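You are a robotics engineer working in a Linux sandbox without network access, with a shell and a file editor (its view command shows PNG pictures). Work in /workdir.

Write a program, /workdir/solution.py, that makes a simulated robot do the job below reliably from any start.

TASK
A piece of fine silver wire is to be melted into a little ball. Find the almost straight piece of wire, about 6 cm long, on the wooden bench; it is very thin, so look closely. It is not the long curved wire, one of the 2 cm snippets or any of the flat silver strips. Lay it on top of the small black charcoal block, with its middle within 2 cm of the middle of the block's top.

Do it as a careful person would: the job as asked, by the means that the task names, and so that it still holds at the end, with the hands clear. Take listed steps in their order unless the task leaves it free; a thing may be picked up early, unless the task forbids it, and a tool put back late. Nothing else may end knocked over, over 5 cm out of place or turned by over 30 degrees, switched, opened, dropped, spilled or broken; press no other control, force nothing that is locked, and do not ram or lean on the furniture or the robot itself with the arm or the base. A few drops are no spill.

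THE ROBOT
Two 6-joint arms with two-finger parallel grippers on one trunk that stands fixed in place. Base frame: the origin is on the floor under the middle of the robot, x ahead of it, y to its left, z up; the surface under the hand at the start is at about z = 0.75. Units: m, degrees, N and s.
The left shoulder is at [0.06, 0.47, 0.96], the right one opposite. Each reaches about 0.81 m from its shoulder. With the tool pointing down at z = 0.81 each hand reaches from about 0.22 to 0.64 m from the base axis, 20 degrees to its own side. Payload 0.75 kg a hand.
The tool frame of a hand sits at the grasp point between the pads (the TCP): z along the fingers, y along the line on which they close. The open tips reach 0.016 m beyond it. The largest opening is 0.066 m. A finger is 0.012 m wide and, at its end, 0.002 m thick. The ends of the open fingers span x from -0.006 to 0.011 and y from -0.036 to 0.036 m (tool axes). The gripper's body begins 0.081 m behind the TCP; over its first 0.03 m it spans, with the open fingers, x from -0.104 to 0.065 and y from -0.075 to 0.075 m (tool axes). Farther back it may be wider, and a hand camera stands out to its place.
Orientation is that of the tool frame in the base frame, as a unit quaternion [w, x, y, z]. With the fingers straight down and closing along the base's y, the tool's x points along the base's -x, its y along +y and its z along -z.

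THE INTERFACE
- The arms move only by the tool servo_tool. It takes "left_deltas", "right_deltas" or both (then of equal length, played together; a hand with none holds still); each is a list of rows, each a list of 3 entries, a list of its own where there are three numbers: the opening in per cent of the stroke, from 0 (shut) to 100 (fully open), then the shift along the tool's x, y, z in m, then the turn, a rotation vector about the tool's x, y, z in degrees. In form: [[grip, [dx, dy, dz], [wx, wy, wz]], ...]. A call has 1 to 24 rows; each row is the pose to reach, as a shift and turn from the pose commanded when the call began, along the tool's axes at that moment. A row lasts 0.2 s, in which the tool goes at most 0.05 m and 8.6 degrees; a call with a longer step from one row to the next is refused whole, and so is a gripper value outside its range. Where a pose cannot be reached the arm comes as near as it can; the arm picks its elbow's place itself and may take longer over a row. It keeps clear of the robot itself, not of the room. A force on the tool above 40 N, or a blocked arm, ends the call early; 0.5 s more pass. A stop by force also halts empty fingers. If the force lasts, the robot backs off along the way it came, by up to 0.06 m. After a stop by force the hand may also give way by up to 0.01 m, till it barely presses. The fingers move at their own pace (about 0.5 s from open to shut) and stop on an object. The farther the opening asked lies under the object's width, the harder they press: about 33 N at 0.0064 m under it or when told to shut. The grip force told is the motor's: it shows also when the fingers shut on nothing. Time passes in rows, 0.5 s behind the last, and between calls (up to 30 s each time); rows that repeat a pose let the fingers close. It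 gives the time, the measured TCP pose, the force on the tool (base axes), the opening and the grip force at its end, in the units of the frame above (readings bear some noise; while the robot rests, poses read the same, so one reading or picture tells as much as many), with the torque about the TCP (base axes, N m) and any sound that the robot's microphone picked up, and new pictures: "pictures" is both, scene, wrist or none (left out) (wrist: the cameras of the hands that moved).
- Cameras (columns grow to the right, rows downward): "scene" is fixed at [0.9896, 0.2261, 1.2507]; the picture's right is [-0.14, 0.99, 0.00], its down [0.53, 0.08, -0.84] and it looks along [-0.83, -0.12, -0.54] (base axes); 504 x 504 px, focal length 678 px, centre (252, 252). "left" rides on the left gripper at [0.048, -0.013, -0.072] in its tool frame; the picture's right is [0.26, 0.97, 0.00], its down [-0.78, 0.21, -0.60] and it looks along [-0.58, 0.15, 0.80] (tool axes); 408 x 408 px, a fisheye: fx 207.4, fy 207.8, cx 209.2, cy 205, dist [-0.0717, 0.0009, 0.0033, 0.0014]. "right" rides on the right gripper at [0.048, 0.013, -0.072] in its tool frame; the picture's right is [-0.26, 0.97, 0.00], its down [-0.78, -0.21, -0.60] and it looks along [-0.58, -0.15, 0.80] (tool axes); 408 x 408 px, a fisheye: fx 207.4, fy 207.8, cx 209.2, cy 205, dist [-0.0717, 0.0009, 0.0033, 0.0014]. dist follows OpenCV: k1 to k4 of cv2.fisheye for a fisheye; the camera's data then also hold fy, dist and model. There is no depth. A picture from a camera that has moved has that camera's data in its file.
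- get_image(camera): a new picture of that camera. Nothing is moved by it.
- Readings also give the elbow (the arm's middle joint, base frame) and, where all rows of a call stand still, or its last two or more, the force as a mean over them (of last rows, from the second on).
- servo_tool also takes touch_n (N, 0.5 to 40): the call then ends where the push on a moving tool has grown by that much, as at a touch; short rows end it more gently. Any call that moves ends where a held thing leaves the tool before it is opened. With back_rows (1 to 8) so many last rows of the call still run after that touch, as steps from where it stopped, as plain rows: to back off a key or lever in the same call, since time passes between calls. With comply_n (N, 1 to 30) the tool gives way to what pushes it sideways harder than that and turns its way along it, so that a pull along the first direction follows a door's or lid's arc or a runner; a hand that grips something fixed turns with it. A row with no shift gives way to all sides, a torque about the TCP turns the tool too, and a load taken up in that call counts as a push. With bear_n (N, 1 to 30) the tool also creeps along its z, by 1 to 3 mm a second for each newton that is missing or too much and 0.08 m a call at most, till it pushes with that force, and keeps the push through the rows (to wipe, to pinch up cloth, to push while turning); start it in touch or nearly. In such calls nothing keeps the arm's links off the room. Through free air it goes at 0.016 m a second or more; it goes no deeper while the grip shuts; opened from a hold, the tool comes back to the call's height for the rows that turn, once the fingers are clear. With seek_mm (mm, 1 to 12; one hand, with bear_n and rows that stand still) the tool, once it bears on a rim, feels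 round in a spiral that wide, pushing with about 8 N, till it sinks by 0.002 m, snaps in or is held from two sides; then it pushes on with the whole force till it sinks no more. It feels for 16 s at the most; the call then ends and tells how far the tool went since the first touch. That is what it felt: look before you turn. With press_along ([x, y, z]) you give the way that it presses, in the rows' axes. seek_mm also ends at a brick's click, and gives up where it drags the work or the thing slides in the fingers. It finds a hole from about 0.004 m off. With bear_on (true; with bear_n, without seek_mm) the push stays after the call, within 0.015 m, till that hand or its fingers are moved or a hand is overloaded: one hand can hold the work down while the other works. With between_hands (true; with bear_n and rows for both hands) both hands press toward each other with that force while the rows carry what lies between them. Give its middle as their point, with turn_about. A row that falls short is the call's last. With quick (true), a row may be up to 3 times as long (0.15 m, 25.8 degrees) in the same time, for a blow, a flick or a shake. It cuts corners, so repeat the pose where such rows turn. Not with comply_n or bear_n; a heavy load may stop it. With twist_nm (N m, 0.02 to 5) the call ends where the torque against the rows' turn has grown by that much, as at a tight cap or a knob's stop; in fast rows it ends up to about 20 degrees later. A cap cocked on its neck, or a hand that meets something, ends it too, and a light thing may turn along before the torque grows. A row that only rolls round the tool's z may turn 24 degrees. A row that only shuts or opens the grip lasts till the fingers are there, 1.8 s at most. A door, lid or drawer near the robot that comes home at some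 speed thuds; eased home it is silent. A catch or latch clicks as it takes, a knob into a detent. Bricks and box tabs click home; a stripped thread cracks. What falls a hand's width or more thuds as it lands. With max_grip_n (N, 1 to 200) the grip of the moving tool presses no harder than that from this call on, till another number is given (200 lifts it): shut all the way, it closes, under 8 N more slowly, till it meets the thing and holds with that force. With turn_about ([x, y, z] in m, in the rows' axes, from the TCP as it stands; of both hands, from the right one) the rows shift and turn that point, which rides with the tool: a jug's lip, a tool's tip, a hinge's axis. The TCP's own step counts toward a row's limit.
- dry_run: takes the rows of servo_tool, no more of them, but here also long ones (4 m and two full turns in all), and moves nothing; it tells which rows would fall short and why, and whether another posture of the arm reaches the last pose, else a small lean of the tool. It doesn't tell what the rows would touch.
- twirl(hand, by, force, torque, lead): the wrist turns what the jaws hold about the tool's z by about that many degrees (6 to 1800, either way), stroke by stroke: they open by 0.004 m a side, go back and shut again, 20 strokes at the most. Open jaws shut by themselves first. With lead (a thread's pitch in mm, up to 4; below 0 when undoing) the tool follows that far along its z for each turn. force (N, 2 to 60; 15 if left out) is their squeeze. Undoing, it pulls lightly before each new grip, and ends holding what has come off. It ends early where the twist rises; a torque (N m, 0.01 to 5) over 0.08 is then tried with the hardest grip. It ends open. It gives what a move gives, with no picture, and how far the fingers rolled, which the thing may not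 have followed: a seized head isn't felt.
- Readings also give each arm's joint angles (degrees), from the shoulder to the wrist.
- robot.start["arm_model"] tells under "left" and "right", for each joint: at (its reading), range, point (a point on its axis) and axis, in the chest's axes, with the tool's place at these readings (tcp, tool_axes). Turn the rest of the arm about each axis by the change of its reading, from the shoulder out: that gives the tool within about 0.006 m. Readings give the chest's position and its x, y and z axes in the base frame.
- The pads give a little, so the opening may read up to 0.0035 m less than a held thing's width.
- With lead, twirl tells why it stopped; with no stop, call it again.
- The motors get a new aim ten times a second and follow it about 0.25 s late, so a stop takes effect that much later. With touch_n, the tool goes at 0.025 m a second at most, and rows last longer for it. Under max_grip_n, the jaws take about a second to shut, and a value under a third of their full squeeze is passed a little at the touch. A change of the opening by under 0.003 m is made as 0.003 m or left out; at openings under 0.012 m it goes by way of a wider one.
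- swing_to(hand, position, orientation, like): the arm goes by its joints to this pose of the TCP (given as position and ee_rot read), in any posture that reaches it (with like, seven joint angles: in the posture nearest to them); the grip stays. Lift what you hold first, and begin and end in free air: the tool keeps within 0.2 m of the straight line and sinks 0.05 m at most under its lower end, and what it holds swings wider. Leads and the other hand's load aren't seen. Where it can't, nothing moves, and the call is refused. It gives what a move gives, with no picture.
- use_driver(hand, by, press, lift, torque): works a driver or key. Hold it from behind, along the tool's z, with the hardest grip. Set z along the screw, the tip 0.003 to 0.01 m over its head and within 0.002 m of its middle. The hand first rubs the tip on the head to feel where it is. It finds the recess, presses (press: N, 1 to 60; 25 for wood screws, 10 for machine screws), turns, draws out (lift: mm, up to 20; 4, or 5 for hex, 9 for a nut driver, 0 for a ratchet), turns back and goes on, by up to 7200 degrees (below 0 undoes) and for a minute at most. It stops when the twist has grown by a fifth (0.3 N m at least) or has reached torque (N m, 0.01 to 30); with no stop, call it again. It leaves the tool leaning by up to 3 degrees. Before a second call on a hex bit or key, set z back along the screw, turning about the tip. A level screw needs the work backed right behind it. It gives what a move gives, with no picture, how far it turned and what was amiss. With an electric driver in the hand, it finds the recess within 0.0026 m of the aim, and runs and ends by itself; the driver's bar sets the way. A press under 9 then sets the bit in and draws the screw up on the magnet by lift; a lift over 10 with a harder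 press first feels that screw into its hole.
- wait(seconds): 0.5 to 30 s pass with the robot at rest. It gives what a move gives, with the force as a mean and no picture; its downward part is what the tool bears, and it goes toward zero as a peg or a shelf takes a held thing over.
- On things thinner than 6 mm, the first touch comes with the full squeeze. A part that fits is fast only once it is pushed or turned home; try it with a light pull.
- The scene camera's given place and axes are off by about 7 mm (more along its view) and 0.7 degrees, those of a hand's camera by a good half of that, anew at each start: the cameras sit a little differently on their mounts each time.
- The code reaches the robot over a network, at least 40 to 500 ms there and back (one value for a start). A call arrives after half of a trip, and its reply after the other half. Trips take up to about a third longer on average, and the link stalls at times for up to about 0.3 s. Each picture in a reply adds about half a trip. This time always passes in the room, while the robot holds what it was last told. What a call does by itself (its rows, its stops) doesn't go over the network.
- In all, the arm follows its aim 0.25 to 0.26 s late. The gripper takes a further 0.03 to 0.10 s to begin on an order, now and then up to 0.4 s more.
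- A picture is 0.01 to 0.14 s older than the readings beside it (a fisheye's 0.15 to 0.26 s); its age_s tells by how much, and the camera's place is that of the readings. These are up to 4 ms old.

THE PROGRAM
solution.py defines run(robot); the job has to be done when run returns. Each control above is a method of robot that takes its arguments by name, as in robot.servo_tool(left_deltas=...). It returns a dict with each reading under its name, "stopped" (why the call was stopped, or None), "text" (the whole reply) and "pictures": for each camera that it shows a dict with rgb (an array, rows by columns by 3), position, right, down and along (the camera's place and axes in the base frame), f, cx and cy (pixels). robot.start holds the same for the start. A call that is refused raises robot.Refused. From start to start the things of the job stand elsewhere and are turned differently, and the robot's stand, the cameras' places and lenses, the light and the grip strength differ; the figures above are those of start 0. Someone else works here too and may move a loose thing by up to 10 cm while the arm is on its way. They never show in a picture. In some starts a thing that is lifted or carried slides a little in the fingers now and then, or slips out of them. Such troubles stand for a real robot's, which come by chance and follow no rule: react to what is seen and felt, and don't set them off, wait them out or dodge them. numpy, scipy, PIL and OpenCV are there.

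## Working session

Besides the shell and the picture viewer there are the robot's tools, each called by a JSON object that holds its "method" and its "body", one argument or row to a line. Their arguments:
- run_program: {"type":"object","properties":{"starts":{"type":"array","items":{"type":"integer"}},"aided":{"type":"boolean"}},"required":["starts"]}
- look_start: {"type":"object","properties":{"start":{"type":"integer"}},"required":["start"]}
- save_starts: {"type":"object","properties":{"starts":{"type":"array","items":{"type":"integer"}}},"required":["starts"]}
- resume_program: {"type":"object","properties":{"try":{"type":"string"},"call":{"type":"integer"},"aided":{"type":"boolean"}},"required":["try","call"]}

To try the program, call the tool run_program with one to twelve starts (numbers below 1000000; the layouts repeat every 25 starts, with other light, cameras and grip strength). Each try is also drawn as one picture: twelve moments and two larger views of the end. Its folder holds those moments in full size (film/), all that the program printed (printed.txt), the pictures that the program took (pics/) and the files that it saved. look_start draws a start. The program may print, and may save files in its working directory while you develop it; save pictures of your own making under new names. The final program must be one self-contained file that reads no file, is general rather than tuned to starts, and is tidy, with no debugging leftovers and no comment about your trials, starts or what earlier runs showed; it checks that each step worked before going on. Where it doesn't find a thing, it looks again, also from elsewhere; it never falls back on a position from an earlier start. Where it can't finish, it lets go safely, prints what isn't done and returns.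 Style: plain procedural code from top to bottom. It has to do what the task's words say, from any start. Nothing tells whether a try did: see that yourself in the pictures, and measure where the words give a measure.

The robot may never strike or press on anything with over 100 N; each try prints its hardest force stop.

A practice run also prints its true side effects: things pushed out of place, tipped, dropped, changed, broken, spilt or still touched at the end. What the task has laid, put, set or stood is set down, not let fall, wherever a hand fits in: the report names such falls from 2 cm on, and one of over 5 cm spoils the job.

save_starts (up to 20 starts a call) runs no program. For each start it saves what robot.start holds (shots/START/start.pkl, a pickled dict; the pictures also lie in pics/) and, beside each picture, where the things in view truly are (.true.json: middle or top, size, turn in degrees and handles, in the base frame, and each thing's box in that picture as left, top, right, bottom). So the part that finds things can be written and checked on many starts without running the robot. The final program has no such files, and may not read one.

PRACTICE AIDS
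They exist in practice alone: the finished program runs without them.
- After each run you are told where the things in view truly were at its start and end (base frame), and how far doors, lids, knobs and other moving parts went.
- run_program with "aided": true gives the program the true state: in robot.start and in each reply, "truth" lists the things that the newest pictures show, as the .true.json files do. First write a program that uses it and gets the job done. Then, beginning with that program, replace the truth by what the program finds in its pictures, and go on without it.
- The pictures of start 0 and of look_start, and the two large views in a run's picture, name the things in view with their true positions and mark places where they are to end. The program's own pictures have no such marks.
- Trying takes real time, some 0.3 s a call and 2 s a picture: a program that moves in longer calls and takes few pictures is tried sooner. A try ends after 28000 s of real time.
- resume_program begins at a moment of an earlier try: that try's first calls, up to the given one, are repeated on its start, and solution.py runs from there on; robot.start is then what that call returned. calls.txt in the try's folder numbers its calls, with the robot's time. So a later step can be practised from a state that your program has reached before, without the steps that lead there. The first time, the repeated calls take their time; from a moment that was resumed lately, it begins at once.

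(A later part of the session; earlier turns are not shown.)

```bash
cd /workdir; cat src/job.py
```

```text
# ---------------------------------------------------------------- moving about and looking

OPEN, SPREAD, AJAR, SHUT = 100, 52, 18, 0
HOVER = 0.033
NOWHERE = np.zeros(MAP.shape[:2], np.float32)
SURVEY = [(0.42, 0.05, 0.94, -45, 10), (0.58, 0.13, 0.94, -30, 15), (0.47, 0.24, 0.94, -30, -5),
          (0.52, 0.18, 0.86, -10, -5), (0.47, 0.07, 0.86, -40, 0), (0.37, 0.0, 0.86, -45, -10),
          (0.36, 0.1, 0.86, -110, 0), (0.37, 0.19, 0.86, 0, -10)]


def crossing(tip, axes, height):
    """Poses on a level, straight way from above the fingertips to above the goal."""
    here, first, last = tip_pose()[0], joints(), joints_for(tip, axes)
    count = int(np.ceil(max(np.linalg.norm((tip - here)[:2]) / 0.06, np.abs(last - first)[3:].max() / 45, 1)))
    return [(level(here + share * (tip - here), height), arm['twist'] @ forward(first + share * (last - first))[1])
            for share in np.linspace(0, 1, count + 1)]


def travel(robot, tip, axes, grip):
    """Up, across and down to the goal; higher where the way would pass too close to the block or the torch."""
    here, turned = tip_pose()
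    room = min(0.012, clearance(here, turned), clearance(tip, axes)) - 0.002
    for height in (0, BENCH_Z + 0.05, 0.93):
        way = crossing(tip, axes, max(here[2], tip[2], height))
        if min(clearance(*pose) for pose in way) > room:
            break
    way = way[int(way[0][0][2] - here[2] < 0.012):len(way) - int(way[-1][0][2] - tip[2] < 0.012)]
    return all(go(robot, *pose, grip, hold=0) for pose in way) and go(robot, tip, axes, grip, hold=2)


def look(robot, reaches=(14, 5, 3)):
    """A picture from the hand. Where it can be fitted to the bench's grain, it also tells where the hand truly is."""
    view = make_view(robot.get_image(camera='left')['pictures']['left'])
    position, axes = read_pose(arm['reply'])
    tip, at, aim = position + axes @ arm['tip'], view['at'], view['axes']
    view['clear'] = clear_of_fingers(view, tip, axes, arm['reply']['left_finger_gap'])
    view['at'], view['axes'] = tip + arm['shift'] + arm['twist'] @ (at - tip), arm['twist'] @ aim
    fitted = register(view, bench['grain'], reaches) or register(view, bench['grain'], (35, 12, 5, 3))
    if fitted:
        arm['twist'] = fitted['axes'] @ aim.T
        arm['shift'] = fitted['at'] + arm['twist'] @ (tip - at) - tip
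    else: note('no registration')  # dev
    LOG[-1].update(view=dict(at=(fitted or view)['at'], axes=(fitted or view)['axes'], fitted=bool(fitted)), pose=(position, axes, arm['reply']['left_finger_gap'], arm['tip']))  # dev
    return dict(fitted or view, fitted=bool(fitted))


def overview(robot):
    """A new picture from the scene camera, with its corrected pose."""
    view = make_view(robot.get_image(camera='scene')['pictures']['scene'])
    return dict(view, at=bench['scene']['at'], axes=bench['scene']['axes'])


def block_has_moved(robot):
    """Whether the scene camera has a free view of the block's place, but sees something else there than before."""
    view, points = overview(robot), top_of(bench['block'])
    free = sample(view, cv2.erode(view['plain'], disc(2)), points) > 0.99
    note('  block free %.2f same %.2f' % (free.mean(), np.corrcoef([mottling(some, points)[free] for some in (view, bench['scene'])])[0, 1] if free.sum() > 9 else 9))  # dev
    return free.mean() > 0.6 and np.corrcoef([mottling(some, points)[free] for some in (view, bench['scene'])])[0, 1] < 0.6


def get_ready(robot):
    """Clears the scene camera's view, maps the bench's grain with it and finds the fingertips in the hand's camera."""
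    start = robot.start
    arm.update(model=start['arm_model']['left'], chest=np.array(start['chest position']), reply=start,
               command=read_pose(start), grip=OPEN, holding=False, sag=SAG.copy(), follow=0.6,
               tip=np.array([0.004, 0, 0.015]), shift=np.zeros(3), twist=np.eye(3))
    position, axes = read_pose(start, 'right')
    aside = axes.T @ (np.array([0.3, -0.38, 1.05]) - position)
    shares = np.linspace(0, 1, int(np.linalg.norm(aside) / 0.045) + 2)[1:]
    robot.servo_tool(right_deltas=[[OPEN, list(aside * share), [0, 0, 0]] for share in shares])
    go(robot, np.array([0.3, 0.45, 1.03]), tool_axes(0), OPEN)
    bench['scene'] = make_view(robot.get_image(camera='scene')['pictures']['scene'])
    bench['grain'] = wood_grain(bench['scene'])
    for x, y, z, heading, lean in SURVEY[:3]:
        go(robot, np.array([x, y, z]), tool_axes(heading, lean), OPEN, hold=3)
        view = make_view(robot.get_image(camera='left')['pictures']['left'])
        position, axes = read_pose(arm['reply'])
        tip, miss = find_fingertips(dict(view, at=axes.T @ (view['at'] - position), axes=axes.T @ view['axes']))
        note('tips', np.round(tip * 1000, 1), round(miss, 1))  # dev
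        if miss < 2.5:
            arm['tip'] = tip
            return
    raise Stuck("the fingertips were not found in the hand's camera")


def survey(robot, offset):
    """Looks over the bench from above, and finds its edge, the torch, the block and all that shines."""
    views = []
    for x, y, z, heading, lean in SURVEY:
        pose = np.array([x, y, z]) + offset, tool_axes(heading + 500 * offset[1], lean)
        if z < 0.9 and views and 'torch' not in bench:
            bench['torch'] = find_torch(views + [bench['scene']])
        if (z > 0.9 or 'torch' in bench) and clearance(*pose) > 0.015 and travel(robot, *pose, OPEN):
            views += [view for view in [look(robot, (25, 10, 4))] if view['fitted']]
    if len(views) < 3:
        raise Stuck("the hand's camera does not recognise the bench")
    if 'edge' in bench:
        bench['scene'] = overview(robot)
    else:
        bench['scene'], *views = true_up(bench['scene'], views)
    grains = [wood_grain(view) for view in views + [bench['scene']]]
    seen = sum(grain[1] for grain in grains)
    bench['grain'] = sum(grain[0] for grain in grains) / np.maximum(seen, 1), np.minimum(seen, 1)
    bench.update(edge=find_edge(views), torch=find_torch(views), block=find_block(views), shiny=find_shiny(views))
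    on_bench, block = depth(MAP) > 0.006, bench['block']
    block['top'] = sum(mottling(view, top_of(block)) / pixel_size(view, block['at']) ** 2
                       for view in views + [bench['scene']] if shown(view, top_of(block)).all())
    bulky = find_bulky(views) & on_bench & ~beside_block(block, 0.02)
    bench['tall'] = ndimage.distance_transform_edt(solid(bulky, 7) == 0).astype(np.float32) / 1000
    bench['thick'] = (solid(bulky, 7) > 0) | beside_block(block, 0.002)
    bench['things'] = np.maximum(find_small(bench['shiny']) * on_bench * ~beside_block(block, 0.01), bulky | bench['thick'])
    note('survey', len(views), 'block', mm(block['at']), block['heading'], round(block['score'], 2), 'torch', mm(bench['torch']), 'edge', mm(bench['edge']['at'][0]))  # dev


def lines_in(views, others, bare):
    """The thin lines that these views show, leaving out those that belong to other things."""
    def lines(points, hidden=0.3):
        line, seen = np.array([thin_lines(view, points, bare) for view in views], np.float32).swapaxes(0, 1)
        line = np.sqrt((seen * line ** 2).sum(0) / np.maximum(seen.sum(0), 1))
        return np.where(seen.any(0) & (read_map(others, points) < 0.5), line, np.float32(hidden))

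    return lines


def measure_wire(lines, guess, reach, swing):
    """The wire near its guessed place and heading."""
    wires = find_wires(lines, guess['at'], reach, guess['heading'] + np.arange(-swing, swing + 1, 2.5), 0.0005)
    wire = max(wires, key=lambda wire: wire['score'] - 3 * np.linalg.norm(wire['at'] - guess['at']))
    return fit_ends(lines, find_wires(lines, wire['at'], 0.003, wire['heading'] + np.arange(-1.5, 2, 1), 0.0005)[0])


def look_at_wire(robot, wire, hold, others, reach=0.02, swing=25, sure=0.55):
    """Hovers over the wire with the hand turned for this hold, and measures it; from more places if it shows dimly."""
    tip = hold['tip'] + 0.008 * unit(bearing(-hold['axes'][:, 0]))
    tip = level(tip + max(0.004 - depth(tip), 0) * unit(bench['edge']['heading']), BENCH_Z + HOVER)
    aside = [tip + way * 0.022 * unit(wire['heading']) for way in (1, -1)]
    aside = min(aside, key=lambda place: strain(place, hold['axes']) + (depth(place) < 0.004))
    views, found = [], dict(wire, score=0)
    for place, enough in ((tip, sure), (aside, sure), (tip + 0.006 * UP, sure - 0.15)):
        if found['score'] < enough and travel(robot, place, hold['axes'], hold['grip'] if hold['steps'] else OPEN):
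            views.append(look(robot))
            if np.linalg.norm(tip_pose()[0] - place) > 0.009 and go(robot, place, hold['axes'], arm['grip'], hold=2):
                views[-1] = look(robot)
            wires = [measure_wire(lines_in(some, others, depth(MAP) < 0.004), wire, reach, swing)
                     for some in (views, views[-1:])[:len(views)]]
            found = max(wires + [found], key=lambda wire: wire['score'])
            note('  look' + '2' * (len(views) - 1), mm(found['at'][:2]), round(found['heading']), found['side'], 'score %.2f' % found['score'], 'miss', mm([(found['at'] - wire['at']) @ unit(wire['heading']), (found['at'] - wire['at']) @ unit(wire['heading'] + 90)]), round(found['heading'] - wire['heading']), 'truth', wire_truth())  # dev
    return found


def search_wire(robot):
    """Surveys the bench and looks closely at the likeliest lines, from other places too till one is the wire."""
    for offset in ([0, 0, 0], [-0.03, -0.05, 0], [0.01, 0.05, 0]):
        survey(robot, np.array(offset))
        guesses = find_wires(lambda points: np.where(depth(points) < 0.004, 0.35, shiny_lines(bench['shiny'], points)),
                             level([0.44, 0.09]), 0.25, np.arange(-90, 90, 2.5), 0.001)
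        guesses = [guess for guess in guesses if depth(guess['at']) > 0
                   and read_map(bench['thick'], arc(guess, [np.linspace(-0.025, 0.025, 11)])).mean() < 0.15]
        guesses = sorted((dict(guess, score=guess['score'] - attachment(guess)) for guess in guesses), key=lambda guess: -guess['score'])
        note('guesses', *['%.2f%s' % (g['score'], mm(g['at'][:2])) for g in guesses[:4]])  # dev
        best = dict(score=1.05)
        for guess in guesses[:4]:
            things = without_wire(bench['things'], guess)
            hold = pressing_hold(guess, [np.r_[guess['at'][:2], guess['heading']]], must_lean(guess['at'], guess['heading']))
            if guess['score'] + 0.75 < best['score'] or hold['strain'] > 8:
                continue
            wire = look_at_wire(robot, guess, hold, things, 0.01, 5, 0.75)
            if wire['score'] > 0.35 and wire['score'] + guess['score'] > best['score']:
                best = dict(score=wire['score'] + guess['score'], wire=wire, things=without_wire(things, wire))
        if 'wire' in best:
            touched = (best['things'] > 0.7) & beside_wire(best['wire'], 0.004)
            bench.update(things=best['things'], touched=cv2.dilate(touched.astype(np.uint8), disc(4)))
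            return best['wire']
    raise Stuck('the short wire was not found on the bench')


# ---------------------------------------------------------------- sliding the wire to the edge

def carried(wire, step, tip, axes):
    """The pose of fingertips that have slid the wire to this step (x, y, heading)."""
    spin = turn(np.radians(step[2] - wire['heading']) * UP)
    return level(step) + spin @ (tip - wire['at']), spin @ axes


def pressing_hold(wire, steps, leaning, along=None):
    """The easiest pose that presses on the wire for these steps: with spread fingers, or with shut ones on one spot.

    Across the wire the hand can lean only a little, or the fingers' corners would stand on the bench.
    """
    if leaning and along is None:
        along = SPAN * np.sign(unit(wire['heading']) @ (shoulder_place() - wire['at']))
    tip, holds = arc(wire, [-SPAN, SPAN] if along is None else [along]).mean(0), []
    for heading in (wire['heading'] + 90, wire['heading'] - 90):
        outward = [np.sign(unit(heading + side) @ (tip - shoulder_place())) for side in (0, 90)]
        for lean in (0, 1.5, 3, 4.5):
            for roll in range(0, 41, 8) if leaning else (0,):
                axes = tool_axes(heading, lean * outward[0], roll * outward[1])
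                cost = max(strain(*pose) for pose in [(tip, axes)] + [carried(wire, step, tip, axes) for step in steps])
                cost += lean / 5 + roll / 30 + 0.15 * np.linalg.norm(rotation(axes @ tip_pose()[1].T))
                place = tip + 0.001 * UP + lean * outward[0] * 0.0003 * unit(heading)
                holds.append(dict(tip=place, axes=axes, grip=SPREAD if along is None else SHUT, steps=steps, strain=cost))
    return min(holds, key=lambda hold: hold['strain'])


def overhang(wire):
    """How far the wire's end stands out over the edge, and the wire's heading in over the bench."""
    skew = wrap(wire['heading'] - bench['edge']['heading'], 180)
    return WIRE_LENGTH / 2 - depth(wire['at']) / max(np.cos(np.radians(skew)), 0.1), bench['edge']['heading'] + skew


def shuffled(start, end, legs):
    """Steps to the end that also go to and fro lengthwise, where there is most room: a wire that slides turns easily."""
    def steps(offsets):
        travelled = np.cumsum(np.abs(np.diff(np.r_[0, offsets])))
        way = start + (travelled / travelled[-1])[:, None] * (end - start)
        return [step + offset * unit(step[2]) for step, offset in zip(way, offsets)]

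    def risk(way):
        return sum(bench['cost'].flat[node_at(step)] for first, last in zip([start] + way, way) for step in np.linspace(first, last, 4))

    return min((steps(np.r_[np.resize([far, far - 0.02 * np.sign(far)], legs), 0])
                for far in (0.01, -0.01, 0.014, -0.014, 0.018, -0.018)), key=risk)


def next_steps(start):
    """As much of the route as one stroke should do, and whether the hand must lean for it."""
    route = route_from(start)
    leaning = route[0, 4]
    if leaning:  # pressed on one spot, the wire follows only lengthwise
        across = unit(start[2] + 90)
        drift = (route[:, :3] - start) @ across
        route[:, :2] -= (drift - np.clip(drift, -0.003, 0.003))[:, None] * across[:2]
        route[:, 2] = start[2]
    moves = route[:, :3] - start
    gone = np.cumsum(np.hypot(*np.diff(route[:, :2], axis=0, prepend=route[:1, :2]).T) * np.interp(route[:, 3], [3, 10], [1, 1.6]))
    aside = np.abs([move @ unit(start[2] + move[2] / 2 + 90) for move in moves]) + SPAN * np.radians(np.abs(moves[:, 2]))
    allowed = 0.0035 / np.clip(1 - arm['follow'], 0.35, 0.5)  # a wire that slips out from under a fingertip shoots away
    last = max(np.searchsorted(np.maximum.accumulate(np.maximum(gone / 0.045, aside / allowed)), 1) - 1, 2)
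    switches = np.flatnonzero(route[:, 4] != leaning)
    if len(switches):
        last = min(last, switches[0] + 2)
        if leaning:  # a little farther than needed, since such strokes fall short
            route[last, :2] += 0.005 * unit(start[2])[:2] * np.sign(moves[last] @ unit(start[2]))
    length = np.hypot(*moves[last, :2])
    if not leaning and aside[last] > 0.002 + 0.2 * length:
        return shuffled(start, route[last, :3], 2 + (aside[last] > 0.005)), False
    count = int(length / 0.013) + 1
    return [route[round(last * (k + 1) / count), :3] for k in range(count)], leaning


def next_hold(wire):
    """What to do next with the wire: a hold and the steps (x, y, heading) to slide it by, or none to pick it up."""
    out, inward = overhang(wire)
    skew, start = abs(inward - bench['edge']['heading']), np.r_[wire['at'][:2], wire['heading']]
    inner = np.sign(unit(wire['heading']) @ unit(inward))
    if skew < 22 and out > 0.014:
        tip = arc(wire, inner * (max(out - 0.015, 0.0015) - WIRE_LENGTH / 2))
        return dict(tip=tip, axes=tool_axes(inward + 180, 8), grip=AJAR, steps=[])
    along = np.linspace(-WIRE_LENGTH / 2, WIRE_LENGTH / 2, 30)
    touching = along[read_map(bench['touched'], arc(wire, [along]))[0] > 0.5]
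    if len(touching):  # pressed onto another wire, it would flick that away: first draw it off by its free end
        way = -1 if touching.mean() > 0 else 1
        shift = way * min((way * touching).max() + WIRE_LENGTH / 2 + 0.008, 0.03) * unit(wire['heading'])
        leaning = must_lean(arc(wire, way * 0.02) + shift, wire['heading'])
        return pressing_hold(wire, [start + shift / 2, start + shift], leaning, way * 0.02)
    if skew < 18 and out > -0.012:
        shift = (out - 0.019) * unit(inward)
        return pressing_hold(wire, [start + shift / 2, start + shift], False, inner * 0.012)
    if depth(arc(wire, [-SPAN, SPAN])).min() < 0.006:
        shift = 0.024 * unit(bench['edge']['heading'])
        return pressing_hold(wire, [start + shift / 2, start + shift], False, inner * 0.008)
    return pressing_hold(wire, *next_steps(start))


def slide(robot, wire, hold):
    """One stroke: lands on the wire, slides it by the hold's steps and lifts off. Gives where the wire should be."""
    landed = touch_down(robot, hold['tip'], hold['axes'], hold['grip'])
    rest, (tip, axes) = slack(), tip_pose()
    note('stroke grip', hold['grip'], 'tool', round(bearing(-axes[:, 0])), 'lean', round(np.degrees(np.arccos(-axes[2, 2]))), 'r %.3f w %.3f q %.0f' % (stretch(tip), np.linalg.norm(wrist_place(tip, axes)), joints()[1]), 'land', landed, mm([(tip - hold['tip']) @ unit(wire['heading']), (tip - hold['tip']) @ unit(wire['heading'] + 90), tip[2] - BENCH_Z]), 'to', mm(hold['steps'][-1][:2]), round(hold['steps'][-1][2]), 'sag', np.round(arm['sag'][1:3]).astype(int).tolist())  # dev
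    if landed and abs((tip - hold['tip']) @ unit(wire['heading'] + 90)) < 0.0045:
        drag(robot, [carried(wire, step, tip, hold['axes']) for step in hold['steps']])
        end, turned = tip_pose()
        spin = np.degrees(rotation(turned @ axes.T)[2]) * (hold['grip'] == SPREAD)
        wire = dict(wire, at=level(end + turn(np.radians(spin) * UP) @ (wire['at'] - tip)),
                    heading=wire['heading'] + arm['follow'] * spin, spin=spin)
    lift_off(robot, rest)
    return wire


def slide_to_edge(robot, wire):
    """Stroke by stroke, with a look before each, till the wire's end can be taken. None if the wire is lost."""
    plan_routes()
    pickle.dump({k: v for k, v in bench.items() if k in ('things', 'thick', 'edge', 'torch', 'block', 'shiny', 'tall', 'touched')}, open('bench%d.pkl' % len(LOG), 'wb'))  # dev
    for stroke in range(70):
        if stroke == 3:
            bench['touched'] = NOWHERE
        if block_has_moved(robot):
            return None
        hold = next_hold(wire)
        found = look_at_wire(robot, wire, hold, bench['things'])
        if found['score'] < 0.3:
            found = look_at_wire(robot, wire, dict(hold, grip=OPEN), bench['things'], 0.05, 60)
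            if found['score'] < 0.45:
                return None
        if abs(wire.get('spin', 0)) > 10:
            arm['follow'] = np.clip(arm['follow'] + 0.4 * (found['heading'] - wire['heading']) / wire['spin'], 0.3, 1)
        wire, hold = found, next_hold(found)
        tip, axes = tip_pose()
        change = np.abs(rotation(hold['axes'] @ axes.T))
        if (change < [0.16, 0.16, 0.45]).all() and np.linalg.norm((hold['tip'] - tip)[:2]) < 0.05:
            if not hold['steps']:
                return wire
            wire = slide(robot, wire, hold)
    raise Stuck('the wire could not be slid to the edge')


# ---------------------------------------------------------------- picking it up and laying it down

def wire_in_hand(view, held):
    """Where the wire's middle is, in tool axes, by the arc that runs out from the fingers; None if there is none."""
    tip, axes = tip_pose()
    lines, fits = lines_in([view], NOWHERE, NOWHERE + 1), []
    root, heading = tip + axes @ held['root'], bearing(axes @ held['along'])
    along, across = np.arange(-40, 132) * 0.0005, np.arange(-24, 25) * 0.0005
    curve = 4 * WIRE_BOW / WIRE_LENGTH ** 2 * along * (along - 0.05)
    for swing in range(-36, 37, 2):
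        for bow in (-1, 0, 1):
            points = patch(root, heading + swing, along, across) + bow * curve[:, None] * unit(heading + swing + 90)
            line = lines(points[:, 60:], 0.45)
            strength = line[:, :70].mean(1)
            row = 17 + strength[17:32].argmax()
            end = 60 + np.cumsum(line[row - 2:row + 3].max(0) - 0.55).argmax()
            middle = points[row, end - round(WIRE_LENGTH / 0.001)]
            fits.append((strength[row] - np.median(strength), axes.T @ (middle - tip), axes.T @ unit(heading + swing)))
    score, middle, along = max(fits, key=lambda fit: fit[0])
    note('  in hand %.2f' % score, 'change', mm(middle - held['middle']), round(bearing(axes @ along) - heading), 'at', mm(tip + axes @ middle), wire_truth())  # dev
    if score < 0.35:
        return None
    return dict(held, middle=middle, along=along) if np.linalg.norm(middle - held['middle']) < 0.015 else held


def pinch(robot):
    """Shuts the fingers lightly, since a full squeeze can shoot out so thin a wire; anew if they stop short of it."""
    for limit in (6, 6, 6, 6, 200):
        if arm['grip'] == SHUT:
            play(robot, [(AJAR,) + arm['command']] * 2)
        play(robot, [(SHUT,) + arm['command']] * 2, max_grip_n=limit)
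        note('pinch', arm['reply']['left_finger_gap'], arm['reply']['left_finger_force'], wire_truth())  # dev
        if arm['reply']['left_finger_force'] > 1.2:
            return


def pick_up(robot, wire):
    """Takes the wire by the end that stands out, lifts it and brings it in over the bench. None if that fails."""
    hold, inward = next_hold(wire), unit(overhang(wire)[1])
    for place in (hold['tip'], hold['tip'] - 0.003 * inward):
        settle(robot, joints_for(place + 0.008 * UP, hold['axes']), AJAR, step=0.008)
        settle(robot, joints_for(place - 0.009 * UP, hold['axes']), AJAR, step=0.004)
        tip, axes = tip_pose()
        if tip[2] < BENCH_Z - 0.005:
            break
        note('did not get down', mm(tip - place))  # dev
    else:
        go(robot, tip + HOVER * UP, axes, AJAR, step=0.008)
        return None
    pinch(robot)
    tip, axes = tip_pose()
    arm.update(holding=True, home=(level(tip + 0.06 * inward, BENCH_Z + HOVER), axes))
    held = dict(root=axes.T @ (level(tip) - tip), middle=axes.T @ (wire['at'] - tip), along=axes.T @ inward)
    note('gripped', mm(tip - hold['tip']), 'overhang', mm(overhang(wire)[0]))  # dev
    go(robot, level(tip, BENCH_Z + 0.008), axes, SHUT, step=0.005)
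    go(robot, *arm['home'], SHUT, step=0.012, hold=2)
    if arm['holding']:
        held = wire_in_hand(look(robot), held) or wire_in_hand(nudge(robot), held)
    if arm['holding'] and not held:
        put_back(robot)
    return held if arm['holding'] else None


def nudge(robot):
    """Another look from a little aside, in other light."""
    tip, axes = tip_pose()
    go(robot, tip, turn(0.3 * UP * np.sign(-joints()[5])) @ axes, arm['grip'], hold=2)
    return look(robot)


def laying_pose(held, block):
    """The easiest pose that holds the wire level, its middle over the block's and the fingertips just above the top."""
    along, poses = held['along'], []
    down = UP - along[2] * along
    down /= np.linalg.norm(down)
    upright, now = np.array([along, np.cross(-down, along), -down]), tip_pose()[1]
    for heading in range(-180, 180, 15):
        for roll in range(-30, 31, 6):
            axes = turn(np.radians(heading) * UP) @ turn([np.radians(roll), 0, 0]) @ upright
            tip = level(block['at'] - axes @ held['middle'], BENCH_Z + BLOCK[2] + 0.003 + 0.006 * abs(axes[2, 1]))
            askew = abs(np.sin(np.radians(heading - block['heading'])))
            change = np.linalg.norm(rotation(axes @ now.T))
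            poses.append((strain(tip + 0.015 * UP, axes) + abs(roll) / 40 + 0.6 * askew + 0.1 * change, tip, axes))
    note('lay strain %.1f' % min(p[0] for p in poses))  # dev
    return min(poses, key=lambda pose: pose[0])[1:]


def carry(robot, tip, axes):
    """Brings the held wire there low over the bench, so that it cannot fall far."""
    way = crossing(tip, axes, BENCH_Z + HOVER + 0.002)
    return all(go(robot, *pose, SHUT, step=0.02, hold=2 * (pose is way[-1])) for pose in way[1:])


def let_go(robot, tip, axes):
    """Lowers the fingertips to that place, opens them a little and rises."""
    settle(robot, joints_for(tip, axes), SHUT, step=0.004)
    note('down', mm(tip_pose()[0] - tip), wire_truth())  # dev
    play(robot, [(7,) + arm['command']] * 4)
    arm['holding'] = False
    note('loose', arm['reply']['left_finger_gap'], wire_truth())  # dev
    go(robot, tip + 0.012 * UP, axes, 7, step=0.004, max_grip_n=200)
    go(robot, tip + 0.03 * UP, axes, AJAR, hold=2)


def put_back(robot):
    """Sets the wire down on the bench where it was lifted in from the edge."""
    tip, axes = arm['home']
    carry(robot, tip, axes)
    let_go(robot, level(tip, BENCH_Z + 0.003), axes)


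def lay_down(robot, held):
    """Carries the wire to the block and sets it down there; back on the bench if the block has been moved."""
    tip, axes = laying_pose(held, bench['block'])
    for place in (arm['home'][0] + 0.02 * unit(bench['edge']['heading']), tip):
        carry(robot, place, axes)
        if not arm['holding'] and np.linalg.norm((tip_pose()[0] - tip)[:2]) > 0.04:
            return None
    view = look(robot)
    held = wire_in_hand(view, held) or held
    block = recognise_block(view, bench['block']) or recognise_block(nudge(robot), bench['block'])
    note('tool', round(bearing(-axes[:, 0])), round(np.degrees(np.arccos(-axes[2, 2]))), 'block', mm(bench['block']['at']), block_truth())  # dev
    if not block:
        put_back(robot)
        return None
    bench['block'], tip = block, level(block['at'] - axes @ held['middle'], tip[2])
    carry(robot, tip, axes)
    let_go(robot, tip, axes)
    return dict(at=block['at'] + BLOCK[2] * UP, heading=bearing(axes @ held['along']))


def lies_on_block(robot, laid):
    """Looks at the block's top from up to three places, till the wire is seen near its middle."""
    (tip, axes), views = tip_pose(), []
    for shift in (0.005, -0.02, 0.02):
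        place = tip + shift * unit(laid['heading'] + 180) + abs(shift) * UP
        if strain(place, axes) < strain(tip, axes) + 3 and go(robot, place, axes, AJAR, hold=2):
            views.append(look(robot))
            wire = measure_wire(lines_in(views, NOWHERE, NOWHERE + 1), laid, 0.022, 35)
            note('laid %.2f' % wire['score'], mm(wire['at'] - laid['at']), wire_truth(), block_truth())  # dev
            block = recognise_block(views[-1], bench['block'])
            if block and wire['score'] > 0.3 and np.linalg.norm((wire['at'] - block['at'])[:2]) < 0.018:
                return True
    return False


def do_job(robot):
    get_ready(robot)
    wire = None
    for _ in range(6):
        wire = slide_to_edge(robot, wire or search_wire(robot))
        held = wire and pick_up(robot, wire)
        if held:
            wire, laid = None, lay_down(robot, held)
            if laid and lies_on_block(robot, laid):
                return
    raise Stuck('the wire did not stay in the fingers')


def run(robot):
    try:
        do_job(robot)
        print('Done: the wire lies on the charcoal block.')
    except (Stuck, robot.Refused) as reason:
        print('Not done: the wire is not seen to lie on the block;', reason)
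        note('Not done:', reason)  # dev
    if arm['holding']:
        put_back(robot)
    tip, axes = tip_pose()
    go(robot, level(tip, max(tip[2], 0.95)), axes, arm['grip'])
```

```bash
cd /workdir; cat src/find.py src/tail.py build.sh
```

```text
# ---------------------------------------------------------------- what is on the bench

def shown(view, points):
    return sample(view, view['clear'], points) > 0.99


def median(image, size):
    """A median filter for values between 0 and 1."""
    return blur(cv2.medianBlur(np.clip(image * 255, 0, 255).astype(np.uint8), size).astype(np.float32), 1.5) / 255


def solid(mask, radius):
    mask = cv2.morphologyEx(mask.astype(np.uint8), cv2.MORPH_CLOSE, disc(3))
    return cv2.morphologyEx(mask, cv2.MORPH_OPEN, disc(radius))


def find_bulky(views):
    """The cells of the map where most views show no wood: thick things, and what lies beyond the bench."""
    weights = [shown(view, MAP) / pixel_size(view, MAP) for view in views]
    wood = sum(weight * sample(view, view['wood'], MAP) for view, weight in zip(views, weights))
    return solid(wood <= 0.3 * sum(weights), 2) > 0


def find_shiny(views):
    """How clearly each cell shows metal: it stands out from the wood and, unlike the grain, differs between views."""
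    details, weights = [], []
    for view in views:
        light = sample(view, view['light'], MAP, cv2.INTER_CUBIC) / 5.6
        covered = cv2.dilate(solid(sample(view, view['wood'], MAP) < 0.5, 8), disc(4))
        size = pixel_size(view, MAP)
        details.append(np.clip((light - median(light, 15)) * 5.6, -0.4, 0.4))
        weights.append((shown(view, MAP) & (size < 0.0028) & (covered == 0)) / (size * 1000) ** 2)
    weights = np.array(weights) / np.maximum(sum(weights), 1e-6)
    power = (weights * np.square(details)).sum(0)
    change = np.sqrt(np.maximum(power - (weights * details).sum(0) ** 2, 0))
    return sum(share * sign / np.maximum(median(sign * 4, 41) / 4, floor)
               for share, sign, floor in ((0.6, change, 0.01), (0.4, np.sqrt(power), 0.025))).astype(np.float32)


def find_small(shiny):
    """The cells under small and thin things: 1 where they show clearly, less where it may be grain."""
    smooth = blur(np.minimum(shiny, 6), 0.8)
    groups, count = ndimage.label(smooth > 2.5, np.ones((3, 3)))
    mass = ndimage.sum_labels(np.clip(shiny - 2.5, 0, 3), groups, np.arange(count + 1))
    small = np.where(groups > 0, np.interp(mass[groups], [10, 45], [0, 1]), 0)
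    return np.maximum(small, ndimage.binary_dilation(small > 0.7, np.ones((3, 3)), 12, smooth > 1.75))


def patch(middle, heading, along, across):
    """Points about the middle: columns run along the heading, rows to its left."""
    return middle + np.asarray(along)[None, :, None] * unit(heading) + np.asarray(across)[:, None, None] * unit(heading + 90)


def read_map(image, points):
    cells = ((points - MAP[0, 0]) * 1000).astype(np.float32)
    return cv2.remap(np.asarray(image, np.float32), cells[..., 1], cells[..., 0], cv2.INTER_LINEAR, borderMode=cv2.BORDER_REPLICATE)


def footprint(views, looks, heights, unseen):
    """How much each cell has a look at all these heights, as under an upright thing."""
    total, weights = 1e-3 * unseen, 1e-3
    for view in views:
        layers, image = [MAP + height * UP for height in heights], looks(view['colour']).astype(np.float32)
        weight = np.min([shown(view, layer) for layer in layers], 0) / (pixel_size(view, MAP) * 1000) ** 2
        total, weights = total + weight * np.min([sample(view, image, layer) for layer in layers], 0), weights + weight
    return (total / weights).astype(np.float32)


def dark_grey(colour):
    return np.clip(-colour[..., 0] / 0.8, 0, 0.5) + np.clip(-colour[..., 1] / 0.2, -0.3, 0.5)


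def teal(colour):
    return (colour[..., 1] < -0.7) & (colour[..., 2] > 0.15)


def find_block(views):
    """The dark grey oblong of the block's size, with bench on at least three sides: its middle, heading and score."""
    grey = footprint(views, dark_grey, (0.002, 0.01, 0.018), 0.4)
    top = footprint(views, lambda colour: colour[..., 0], (BLOCK[2],), 0)
    mottled = np.clip(np.abs(blur(top, 1) - median((top + 3) / 4, 15) * 4 + 3) / 0.1, 0, 1) * (grey > 0.4)
    offsets = np.dstack(np.mgrid[-50:51, -50:51]) / 1000
    best = dict(score=-1)
    for heading in range(-90, 90, 5):
        along, across = offsets @ unit(heading)[:2], offsets @ unit(heading + 90)[:2]

        def mean(left, right, low, high, image=grey):
            inside = (along > left) & (along < right) & (across > low) & (across < high)
            return cv2.filter2D(image, -1, inside / inside.sum())

        a, b = BLOCK[:2] / 2
        sides = np.sort([mean(a, a + 0.009, -b, b), mean(-a - 0.009, -a, -b, b),
                         mean(-a, a, b, b + 0.009), mean(-a, a, -b - 0.009, -b)], 0)
        score = mean(-a, a, -b, b) - 0.6 * sides.mean(0) - 0.4 * sides[2]
        score *= 0.5 + mean(0.006 - a, a - 0.006, 0.006 - b, b - 0.006, mottled)
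        cell = np.unravel_index(score.argmax(), score.shape)
        if score[cell] > best['score']:
            best = dict(at=MAP[cell], heading=heading, score=float(score[cell]))
    return best


def top_of(block, margin=0):
    """A millimetre patch on the block's top."""
    along, across = (np.arange(-half - margin, half + margin + 1) / 1000 for half in (31, 13))
    return patch(block['at'] + BLOCK[2] * UP, block['heading'], along, across)


def mottling(view, points):
    return blur(sample(view, view['colour'][..., 0], points), 1.2)


def recognise_block(view, block):
    """The block with its place corrected, if its mottled top shows within 8 mm of where it stood; else None."""
    points = top_of(block, 8)
    light, seen, best = mottling(view, points), shown(view, points), (0, None)
    for i, j in np.ndindex(17, 17):
        box = np.s_[i:i + 27, j:j + 63]
        if seen[box].mean() > 0.3:
            best = max(best, (np.corrcoef(light[box][seen[box]], block['top'][seen[box]])[0, 1], (i + 13, j + 31)))
    note('  block seen %.2f' % best[0], best[1] and mm(level(points[best[1]]) - block['at']))  # dev
    return dict(block, at=level(points[best[1]])) if best[0] > 0.65 else None


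def find_torch(views):
    """Where the blowtorch stands, by its teal tank; None if it is not seen."""
    tank = blur(footprint(views, teal, (0.024, 0.092), 0), 8)
    return MAP[np.unravel_index(tank.argmax(), tank.shape)] if tank.max() > 0.05 else None


def find_edge(views):
    """The bench's near edge as a point on it and the heading that leads in over the bench."""
    points = []
    for view in views:
        light, wood = sample(view, view['light'], MAP[:200]), sample(view, view['wood'], MAP[:200]) > 0.5
        seen = shown(view, MAP[:200]) & (pixel_size(view, MAP[:200]) < 0.002)
        for j in range(150, 500, 4):
            i = np.argmax(np.convolve(wood[:, j], np.ones(25), 'valid') > 23)
            if i >= 8 and seen[i - 8:i + 8, j].all():
                points.append(MAP[i - 4 + np.gradient(light[:, j])[i - 4:i + 4].argmax(), j])
    if len(points) < 20:
        raise Stuck("the bench's edge was not found")
    x, y, _ = np.array(points).T
    fit = least_squares(lambda line: line[0] + line[1] * y - x, [np.median(x), 0], loss='cauchy', f_scale=0.001).x
    return dict(at=level([fit[0], 0]), heading=-np.degrees(np.arctan(fit[1])))


def arc(wire, along):
    """Points of the wire, so far along it from its middle."""
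    along = np.asarray(along, float)[..., None]
    bow = wire['side'] * WIRE_BOW * (2 * along / WIRE_LENGTH) ** 2
    return wire['at'] + along * unit(wire['heading']) + bow * unit(wire['heading'] + 90)


def thin_lines(view, points, bare):
    """How much each point of a half-millimetre patch looks like a thin line along its rows, and where it is seen.

    Only wood counts as a ground for the line, except in the bare cells of the map.
    """
    light = sample(view, view['light'], points, cv2.INTER_CUBIC)
    ground = np.maximum(sample(view, view['plain'], points), read_map(bare, points))
    seen = cv2.erode(ground * sample(view, view['clear'], points), np.ones((1, 3))) > 0.9
    middle = points[len(points) // 2, points.shape[1] // 2]
    near = int(np.clip(round(3400 * np.linalg.norm(view['at'] - middle) / view['f'][0]), 3, 5))
    sides = [np.roll(cv2.blur(light, (7, 1)), shift, 0) for shift in (near, -near, near + 3, -near - 3)]
    darkest = np.minimum(np.minimum(*sides[:2]), np.minimum(*sides[2:]) + 0.04)
    lightest = np.maximum(np.maximum(*sides[:2]), np.maximum(*sides[2:]) - 0.04)
    line = cv2.dilate(np.maximum(np.maximum(darkest - light, light - lightest), 0), np.ones((2, 5)))
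    noise = sum(np.roll(cv2.blur(line, (3, 7)), shift, 0) for shift in (7, -7)) / 2
    line = np.minimum(line / np.maximum(4 * noise, 0.2), 1)
    return line, np.roll(seen, near + 3, 0) & np.roll(seen, -near - 3, 0)


def runs_on(lines, wire, step):
    """How strongly a line goes on past the ends of this arc, straight or round a bend, as on the long wire."""
    along, across = np.arange(0.003, 0.016, step), np.arange(-10, 11) * step
    ends = [max(lines(patch(arc(wire, end * WIRE_LENGTH / 2), wire['heading'] + 90 - 90 * end + bend, along, across))[8:13].mean(1).max()
                for bend in range(-50, 51, 10)) for end in (1, -1)]
    return 0.6 * max(min(ends) - 0.3, 0) + 0.2 * max(max(ends) - 0.3, 0)


def find_wires(lines, middle, reach, headings, step):
    """Arcs of the short wire's length and bow that have a line on them but none beside or beyond them, best first."""
    found, span = [], np.arange(-reach - 0.042, reach + 0.042, step)
    for heading in headings:
        points = patch(middle, heading, span, span)
        line = cv2.blur(lines(points), (round(0.005 / step), 1))
        near = np.linalg.norm(points - middle, axis=2) < reach
        for side in (1, -1):
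            def part(along):
                across = side * WIRE_BOW * (2 * along / WIRE_LENGTH) ** 2
                return np.roll(line, (-round(across / step), -round(along / step)), (0, 1))

            quarters = [sum(part((k + i - 5.5) * WIRE_LENGTH / 12) for i in range(3)) / 3 for k in (0, 3, 6, 9)]
            on = 0.6 * np.mean(quarters, 0) + 0.4 * np.min(quarters, 0)
            beside = np.mean([np.roll(on, round(shift / step), 0) for shift in (-0.0045, -0.003, 0.003, 0.0045)], 0)
            beyond = cv2.dilate(np.maximum(*[part(end * 0.0335) + part(end * 0.0385) for end in (1, -1)]) / 2, np.ones((3, 1)))
            score = np.where(near, on - beside - 0.5 * np.maximum(beyond - beside, 0), -1)
            for _ in range(3):
                i, j = np.unravel_index(score.argmax(), score.shape)
                found.append(dict(at=points[i, j].copy(), heading=heading, side=side, score=float(score[i, j])))
                score[np.ix_(np.abs(span - span[i]) < 0.004, np.abs(span - span[j]) < 0.03)] = -1
    wires = []
    for wire in sorted(found, key=lambda wire: -wire['score']):
        taken = [arc(other, np.linspace(-0.04, 0.04, 41)) for other in wires]
        if len(wires) < 12 and all(np.linalg.norm(points - wire['at'], axis=1).min() > 0.003 for points in taken):
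            wires.append(dict(wire, score=wire['score'] - runs_on(lines, wire, step)))
    return sorted(wires, key=lambda wire: -wire['score'])


def along_arc(lines, wire, along):
    """The strength of the line at these places along the arc, less that of a doubtful one."""
    points = arc(wire, along) + np.arange(-20, 21)[:, None, None] * 0.0005 * unit(wire['heading'] + 90)
    return lines(points, 0.45)[19:22].max(0) - 0.45


def fit_ends(lines, wire):
    """Shifts the wire along its arc to where the line begins and ends."""
    along = np.arange(-84, 85) * 0.0005
    gain = np.convolve(along_arc(lines, wire, along), np.abs(along) <= WIRE_LENGTH / 2, 'same')
    shift = np.average(along, weights=np.exp(3 * (gain - gain.max())))
    bend = np.degrees(8 * wire['side'] * WIRE_BOW * shift / WIRE_LENGTH ** 2)
    return dict(wire, at=arc(wire, shift), heading=wire['heading'] + bend)


def shiny_lines(shiny, points):
    """The same for a millimetre patch of the map."""
    metal = np.minimum(read_map(shiny, points), 8)
    sides = np.maximum(*[np.roll(cv2.blur(metal, (5, 1)), shift, 0) for shift in (2, -2)])
    return cv2.dilate(np.clip((metal - sides - 0.4) / (0.6 + 0.35 * sides), 0, 1), np.ones((1, 3)))


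import pickle, time
LOG=[]
def note(*a): open('notes.txt','a').write(' '.join(str(x) for x in a)+'\n')
def mm(v): return np.round(np.array(v)*1000).astype(int).tolist()
def truth_of(name):
    for r in LOG[::-1]:
        for t in r.get('truth',[]):
            if t['name']==name: return t
def wire_truth():
    t=truth_of('short silver wire')
    return (mm(t['centre']),t.get('yaw'),t.get('tilt')) if t else None
def block_truth():
    t=truth_of('charcoal block')
    return mm(t['centre']) if t else None
class Spy:
    def __init__(s,robot): s.r=robot; s.start=robot.start; s.Refused=robot.Refused; LOG.append(robot.start)
    def __getattr__(s,n):
        def f(**k):
            r=getattr(s.r,n)(**k); LOG.append(r)
            if r.get('stopped'): note('STOPPED',len(LOG)-1,r['stopped'][:70])
            return r
        return f
real_run=run
def run(robot):
    try: real_run(Spy(robot))
    finally:
        pickle.dump(LOG,open('log.pkl','wb'))
cd /workdir
if [ "$1" = final ]; then cat src/head.py src/cam.py src/find.py src/arm.py src/plan.py src/job.py | grep -v '# dev$' > solution.py
else cat src/head.py src/cam.py src/find.py src/arm.py src/plan.py src/job.py src/tail.py > solution.py; fi
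python3 -c "import solution"
```

```bash
cd /workdir; cat st.py; cat t20.py; python3 st.py 060_start8 | head -22; python3 st.py 060_start34 | head -8;  python3 st.py 060_start59 | head -22
```

```text
# st.py run : one line per stroke: plan and what the wire then did
import re,sys
ls=open(f'runs/{sys.argv[1]}/notes.txt').read().split('\n'); last=None; pend=None; n=0; bl=[]
for l in ls:
    m=re.match(r'\s+look\d* \[(-?\d+), (-?\d+)\] (-?\d+) (-?\d) score (\S+)',l)
    if m: last=m.groups(); n+=1; continue
    m=re.match(r'\s+block free (\S+) same (\S+)',l)
    if m:
        if float(m[2])<0.85: print('   ',l.strip())
        continue
    if not l: continue
    if pend: print(pend,'=>',last and '%s,%s %s s%s %s'%last,'L%d'%n if n>1 else ''); pend=None
    m=re.match(r'stroke grip (\d+) tool (\S+) lean (\d+) r (\S+) w (\S+) q (\d+) land (\w+) (\[.*?\]) to (\[.*?\]) (\S+)',l); n=0
    if m: g=m.groups(); pend=('g%s t%s l%s %s%s to %s %s'%(g[0],g[1],g[2],'' if g[6]=='True' else 'FAIL',g[7],g[8][1:-1],g[9])).replace(', ',',')
    else: print(re.sub(r'\.0\b','',l.replace(', ',','))[:110])
exec(open('lab.py').read())
rng=np.random.default_rng(0)
def sim(run,follow,show=False):
    L=load_run(run); arm['reply']=L[0]; bench['touched']=NOWHERE; arm['follow']=follow
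    ls=open(f'runs/{run}/notes.txt').read().split('\n'); k=[i for i,l in enumerate(ls) if l.startswith('stroke')][0]
    m=re.match(r'\s+look\d* \[(-?\d+), (-?\d+)\] (-?\d+) (-?\d)',ls[k-1])
    w0=dict(at=level([int(m[1])/1000,int(m[2])/1000]),heading=int(m[3]),side=int(m[4])); plan_routes(); res=[]; pic=None
    for trial in range(4):
        wire=w0; n=sh=0; worst=0; tr=[]
        f=1 if trial==0 else follow; arm['follow']=f
        for n in range(70):
            h=next_hold(wire)
            if not h['steps']: break
            s=h['steps'][-1]; st=np.r_[wire['at'][:2],wire['heading']]; tr+=[st]+list(h['steps'])
            d=np.diff(np.array([st]+list(h['steps']))[:,:2],axis=0)@unit(wire['heading'])[:2]; sh+=d.max()>0.005 and d.min()<-0.005
            if show and trial==0: print(np.round(st*[1000,1000,1]).astype(int),h['grip'],'%.1f'%h['strain'],*[np.round(x*[1000,1000,1]).astype(int).tolist() for x in h['steps']])
            mv=s-st; a=unit(st[2]+mv[2]/2); lat=unit(st[2]+mv[2]/2+90); r=f+(rng.normal()*0.2 if trial else 0)
            wire=dict(wire,at=level(st)+a*(mv@a)*(0.9 if trial else 1)+lat*(mv@lat)*r+level(rng.normal(size=2)*0.0025*(trial>0),0),heading=st[2]+mv[2]*r)
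        res.append('%d(%d)'%(n,sh))
        if trial==0:
            im=(np.dstack([bench['things'],bench['things'],np.maximum(bench['thick'],0)])*255).astype('u1').copy()
            px=lambda p:(int(round((p[1]+.25)*1000)),int(round((p[0]-.2)*1000)))
            for x,y,hh in tr:
                p=level([x,y]); cv2.line(im,px(p-.029*unit(hh)),px(p+.029*unit(hh)),(0,200,0),1)
            pic=im[30:400,150:530][::-1,::-1]
    print(run,res,flush=True); return pic
runs=sys.argv[1:]
pics=[sim(r,0.5,len(runs)==1) for r in runs]
pics+=[pics[0]*0]*(-len(pics)%4)
cv2.imwrite('o.png',np.vstack([np.hstack(pics[i:i+4]) for i in range(0,len(pics),4)])[...,::-1])
tips [ 2.1  0.7 22.6] 1.3
survey 8 block [613,88,750] 10 0.49 torch [586,-76,750] edge 251
guesses 0.79[520,150] 0.46[302,-65] 0.38[384,226] 0.37[587,183]
g52 t24 l0 [1,1,1] to 523,147 -90 => 520,145 -84 s1 0.87 
g52 t6 l1 [3,2,2] to 519,143 -111 => 520,144 -97 s1 0.73 
g52 t-7 l0 [1,0,2] to 516,137 -118 => 516,140 -107 s1 0.66 
g52 t-17 l3 [0,0,2] to 499,102 -120 => 501,105 -116 s1 0.71 
g52 t-26 l3 [0,1,2] to 475,66 -127 => 478,72 -122 s1 0.81 
g52 t-31 l5 [1,2,3] to 458,31 -121 => 459,33 -121 s1 0.74 
g52 t-31 l4 [1,1,2] to 433,3 -135 => 452,14 -125 s1 0.55 
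g52 t-35 l4 [0,-1,2] to 427,-9 -135 => 434,-6 -132 s1 0.74 
g52 t-42 l5 [0,0,2] to 412,-21 -150 => 418,-18 -142 s1 0.86 
g52 t-52 l5 [-3,1,2] to 387,-33 -164 => 394,-33 -158 s1 0.87 
g52 t-68 l4 [0,-1,2] to 376,-33 -173 => 384,-38 -164 s1 0.76 
g52 t-74 l5 [-3,4,2] to 358,-39 -173 => 381,-45 -179 s1 0.66 L3
g0 t-89 l10 [-1,-1,3] to 365,-45 -179 => 384,-46 -178 s1 0.85 
g0 t-88 l10 [0,0,3] to 365,-45 -178 => 382,-47 -171 s1 0.79 
g0 t-80 l10 [-2,1,3] to 362,-49 -171 => 381,-49 -164 s1 0.83 
g0 t-74 l10 [-2,2,3] to 367,-50 -164 => 382,-50 -156 s1 0.72 
g0 t-65 l5 FAIL[0,5,15] to 360,-57 -156 => 382,-50 -155 s1 0.87 
g0 t-65 l5 FAIL[-1,3,11] to 360,-57 -155 => 382,-50 -155 s1 0.82 
g0 t-64 l5 [1,2,2] to 360,-57 -155 => 383,-54 -152 s1 0.76 
tips [ 6.8 -0.8 10.6] 0.4
survey 8 block [595,86,750] 0 0.45 torch [578,-15,750] edge 249
guesses 0.67[517,38] 0.46[584,211] 0.40[299,-13] 0.39[255,113]
g0 t24 l40 [-1,-1,1] to 500,74 -66 => 516,40 -66 s1 0.36 
STOPPED 76 stopped in row 3 (left hand): the force on the tool passed its limit a
STOPPED 100 stopped in row 3 (left hand): the force on the tool passed its limit a
g0 t158 l10 FAIL[2,5,19] to 539,73 -112 => 531,45 -110 s1 0.59 
g0 t160 l17 [1,2,4] to 539,74 -110 => 527,47 -122 s1 0.36 L4
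tips [ 5.7 -1.1 10.9] 0.7
survey 8 block [595,87,750] 0 0.64 torch [578,-11,750] edge 251
guesses 0.73[516,42] 0.41[371,-53] 0.38[635,-25] 0.37[418,-88]
g0 t24 l40 [3,0,0] to 500,77 -66 => 509,66 -67 s1 0.62 
g0 t23 l25 [4,2,0] to 488,107 -67 => 500,89 -67 s-1 0.71 
g0 t23 l16 [2,1,2] to 485,118 -67 => 486,114 -69 s-1 0.63 
g52 t21 l0 [-1,-2,0] to 487,112 -93 => 489,115 -85 s-1 0.78 
g52 t4 l0 [1,0,0] to 490,114 -112 => 491,117 -103 s-1 0.81 
g52 t-13 l1 [0,0,0] to 485,109 -131 => 486,114 -121 s-1 0.84 
g52 t-31 l1 [-1,-2,0] to 457,79 -135 => 455,80 -136 s-1 0.81 
g52 t-46 l0 [1,0,0] to 424,48 -135 => 425,50 -135 s-1 0.73 
g52 t-44 l0 [0,-2,0] to 392,19 -136 => 394,22 -134 s-1 0.81 
g52 t-43 l3 [-1,0,0] to 388,15 -157 => 387,14 -153 s-1 0.85 
g52 t-63 l0 [0,1,0] to 384,15 -178 => 381,12 -171 s-1 0.87 
g52 t-81 l0 [2,0,0] to 337,12 -180 => 338,14 -178 s-1 0.83 
g52 t-88 l0 [0,-2,0] to 292,15 -180 => 292,15 -180 s-1 0.85 
g52 t-89 l0 [0,-1,0] to 280,15 -180 => 284,19 -179 s-1 0.86 
g0 t-90 l0 [0,0,0] to 261,19 -179 => 262,21 -178 s-1 0.66 
pinch 0 19.4 ([260,17,757],-147,172)
gripped [1,0,-9] overhang 17
  in hand 0.74 change [-3,-2,0] 6 at [316,26,792] ([319,20,799],-146,172)
lay strain 3
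```

```bash
cd /workdir; ls runs | tail -40; ls runs/060_start8; ls shots | tr '\n' ' '; cat t4.py t5.py
```

```text
051_start9
052_start30
052_start34
052_start35
052_start58
052_start59
052_start8
052_start9
053_start2
053_start32
053_start58
053_start8
054_start108
054_start58
054_start8
054_start83
055_start1
055_start28
055_start32
055_start58
055_start8
056_start32
056_start58
056_start8
057_start32
057_start58
057_start8
058_start108
058_start58
058_start8
058_start83
059_start32
059_start58
059_start8
060_start31
060_start32
060_start34
060_start58
060_start59
060_start8
bench43.pkl
calls.txt
film
film.png
log.pkl
notes.txt
pics
printed.txt
solution.py
0 1 10 11 12 13 14 2 3 4 5 6 7 8 9 exec(open('lab.py').read())
def show(run,a,b):
    L=load_run(run); tw=np.eye(3); sh=np.zeros(3)
    for i,r in enumerate(L[:b]):
        if 'view' in r:
            v=make_view(r['pictures']['left']); p,R,g,t=r['pose']; tip=p+R@t
            tw=r['view']['axes']@v['axes'].T; sh=r['view']['at']+tw@(tip-v['at'])-tip
            if i>=a: print(i,'look',np.round(sh*1000).astype(int),np.round((tip+sh)*1000-[0,0,750]).astype(int))
        elif r.get('left_position') is not None and i>=a:
            p,R=read_pose(r); P=p+R@t+sh; A=tw@R; w=wtruth(r); q=np.array(r['left_joint angles'])[JOINTS]
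            print(i,'%.0f %.0f %.1f'%tuple(P*1000-[0,0,750]),'lv%.1f pt%.1f h%d'%(np.degrees(A[2,1]),np.degrees(A[2,0]),wrap(bearing(-A[:,0])+90,180)),'q %.1f %.1f %.1f'%(q[1],q[2],q[4]),'F%d'%np.linalg.norm(r['left_contact_force']),w and ('%d %d'%tuple(np.array(w['centre'][:2])*1000),int(w['yaw']),w['tilt']))
show(sys.argv[1],int(sys.argv[2]),int(sys.argv[3]))
exec(open('lab.py').read())
run=sys.argv[1]; name=sys.argv[2]
L=load_run(run); last=None
for i,r in enumerate(L):
    for t in r.get('truth',[]):
        if t['name']==name:
            s=(tuple(np.round(t['centre'],3)),t.get('yaw'),t.get('tilt'))
            if s!=last: print(i,s); last=s
print(looks(L)[:30])
```

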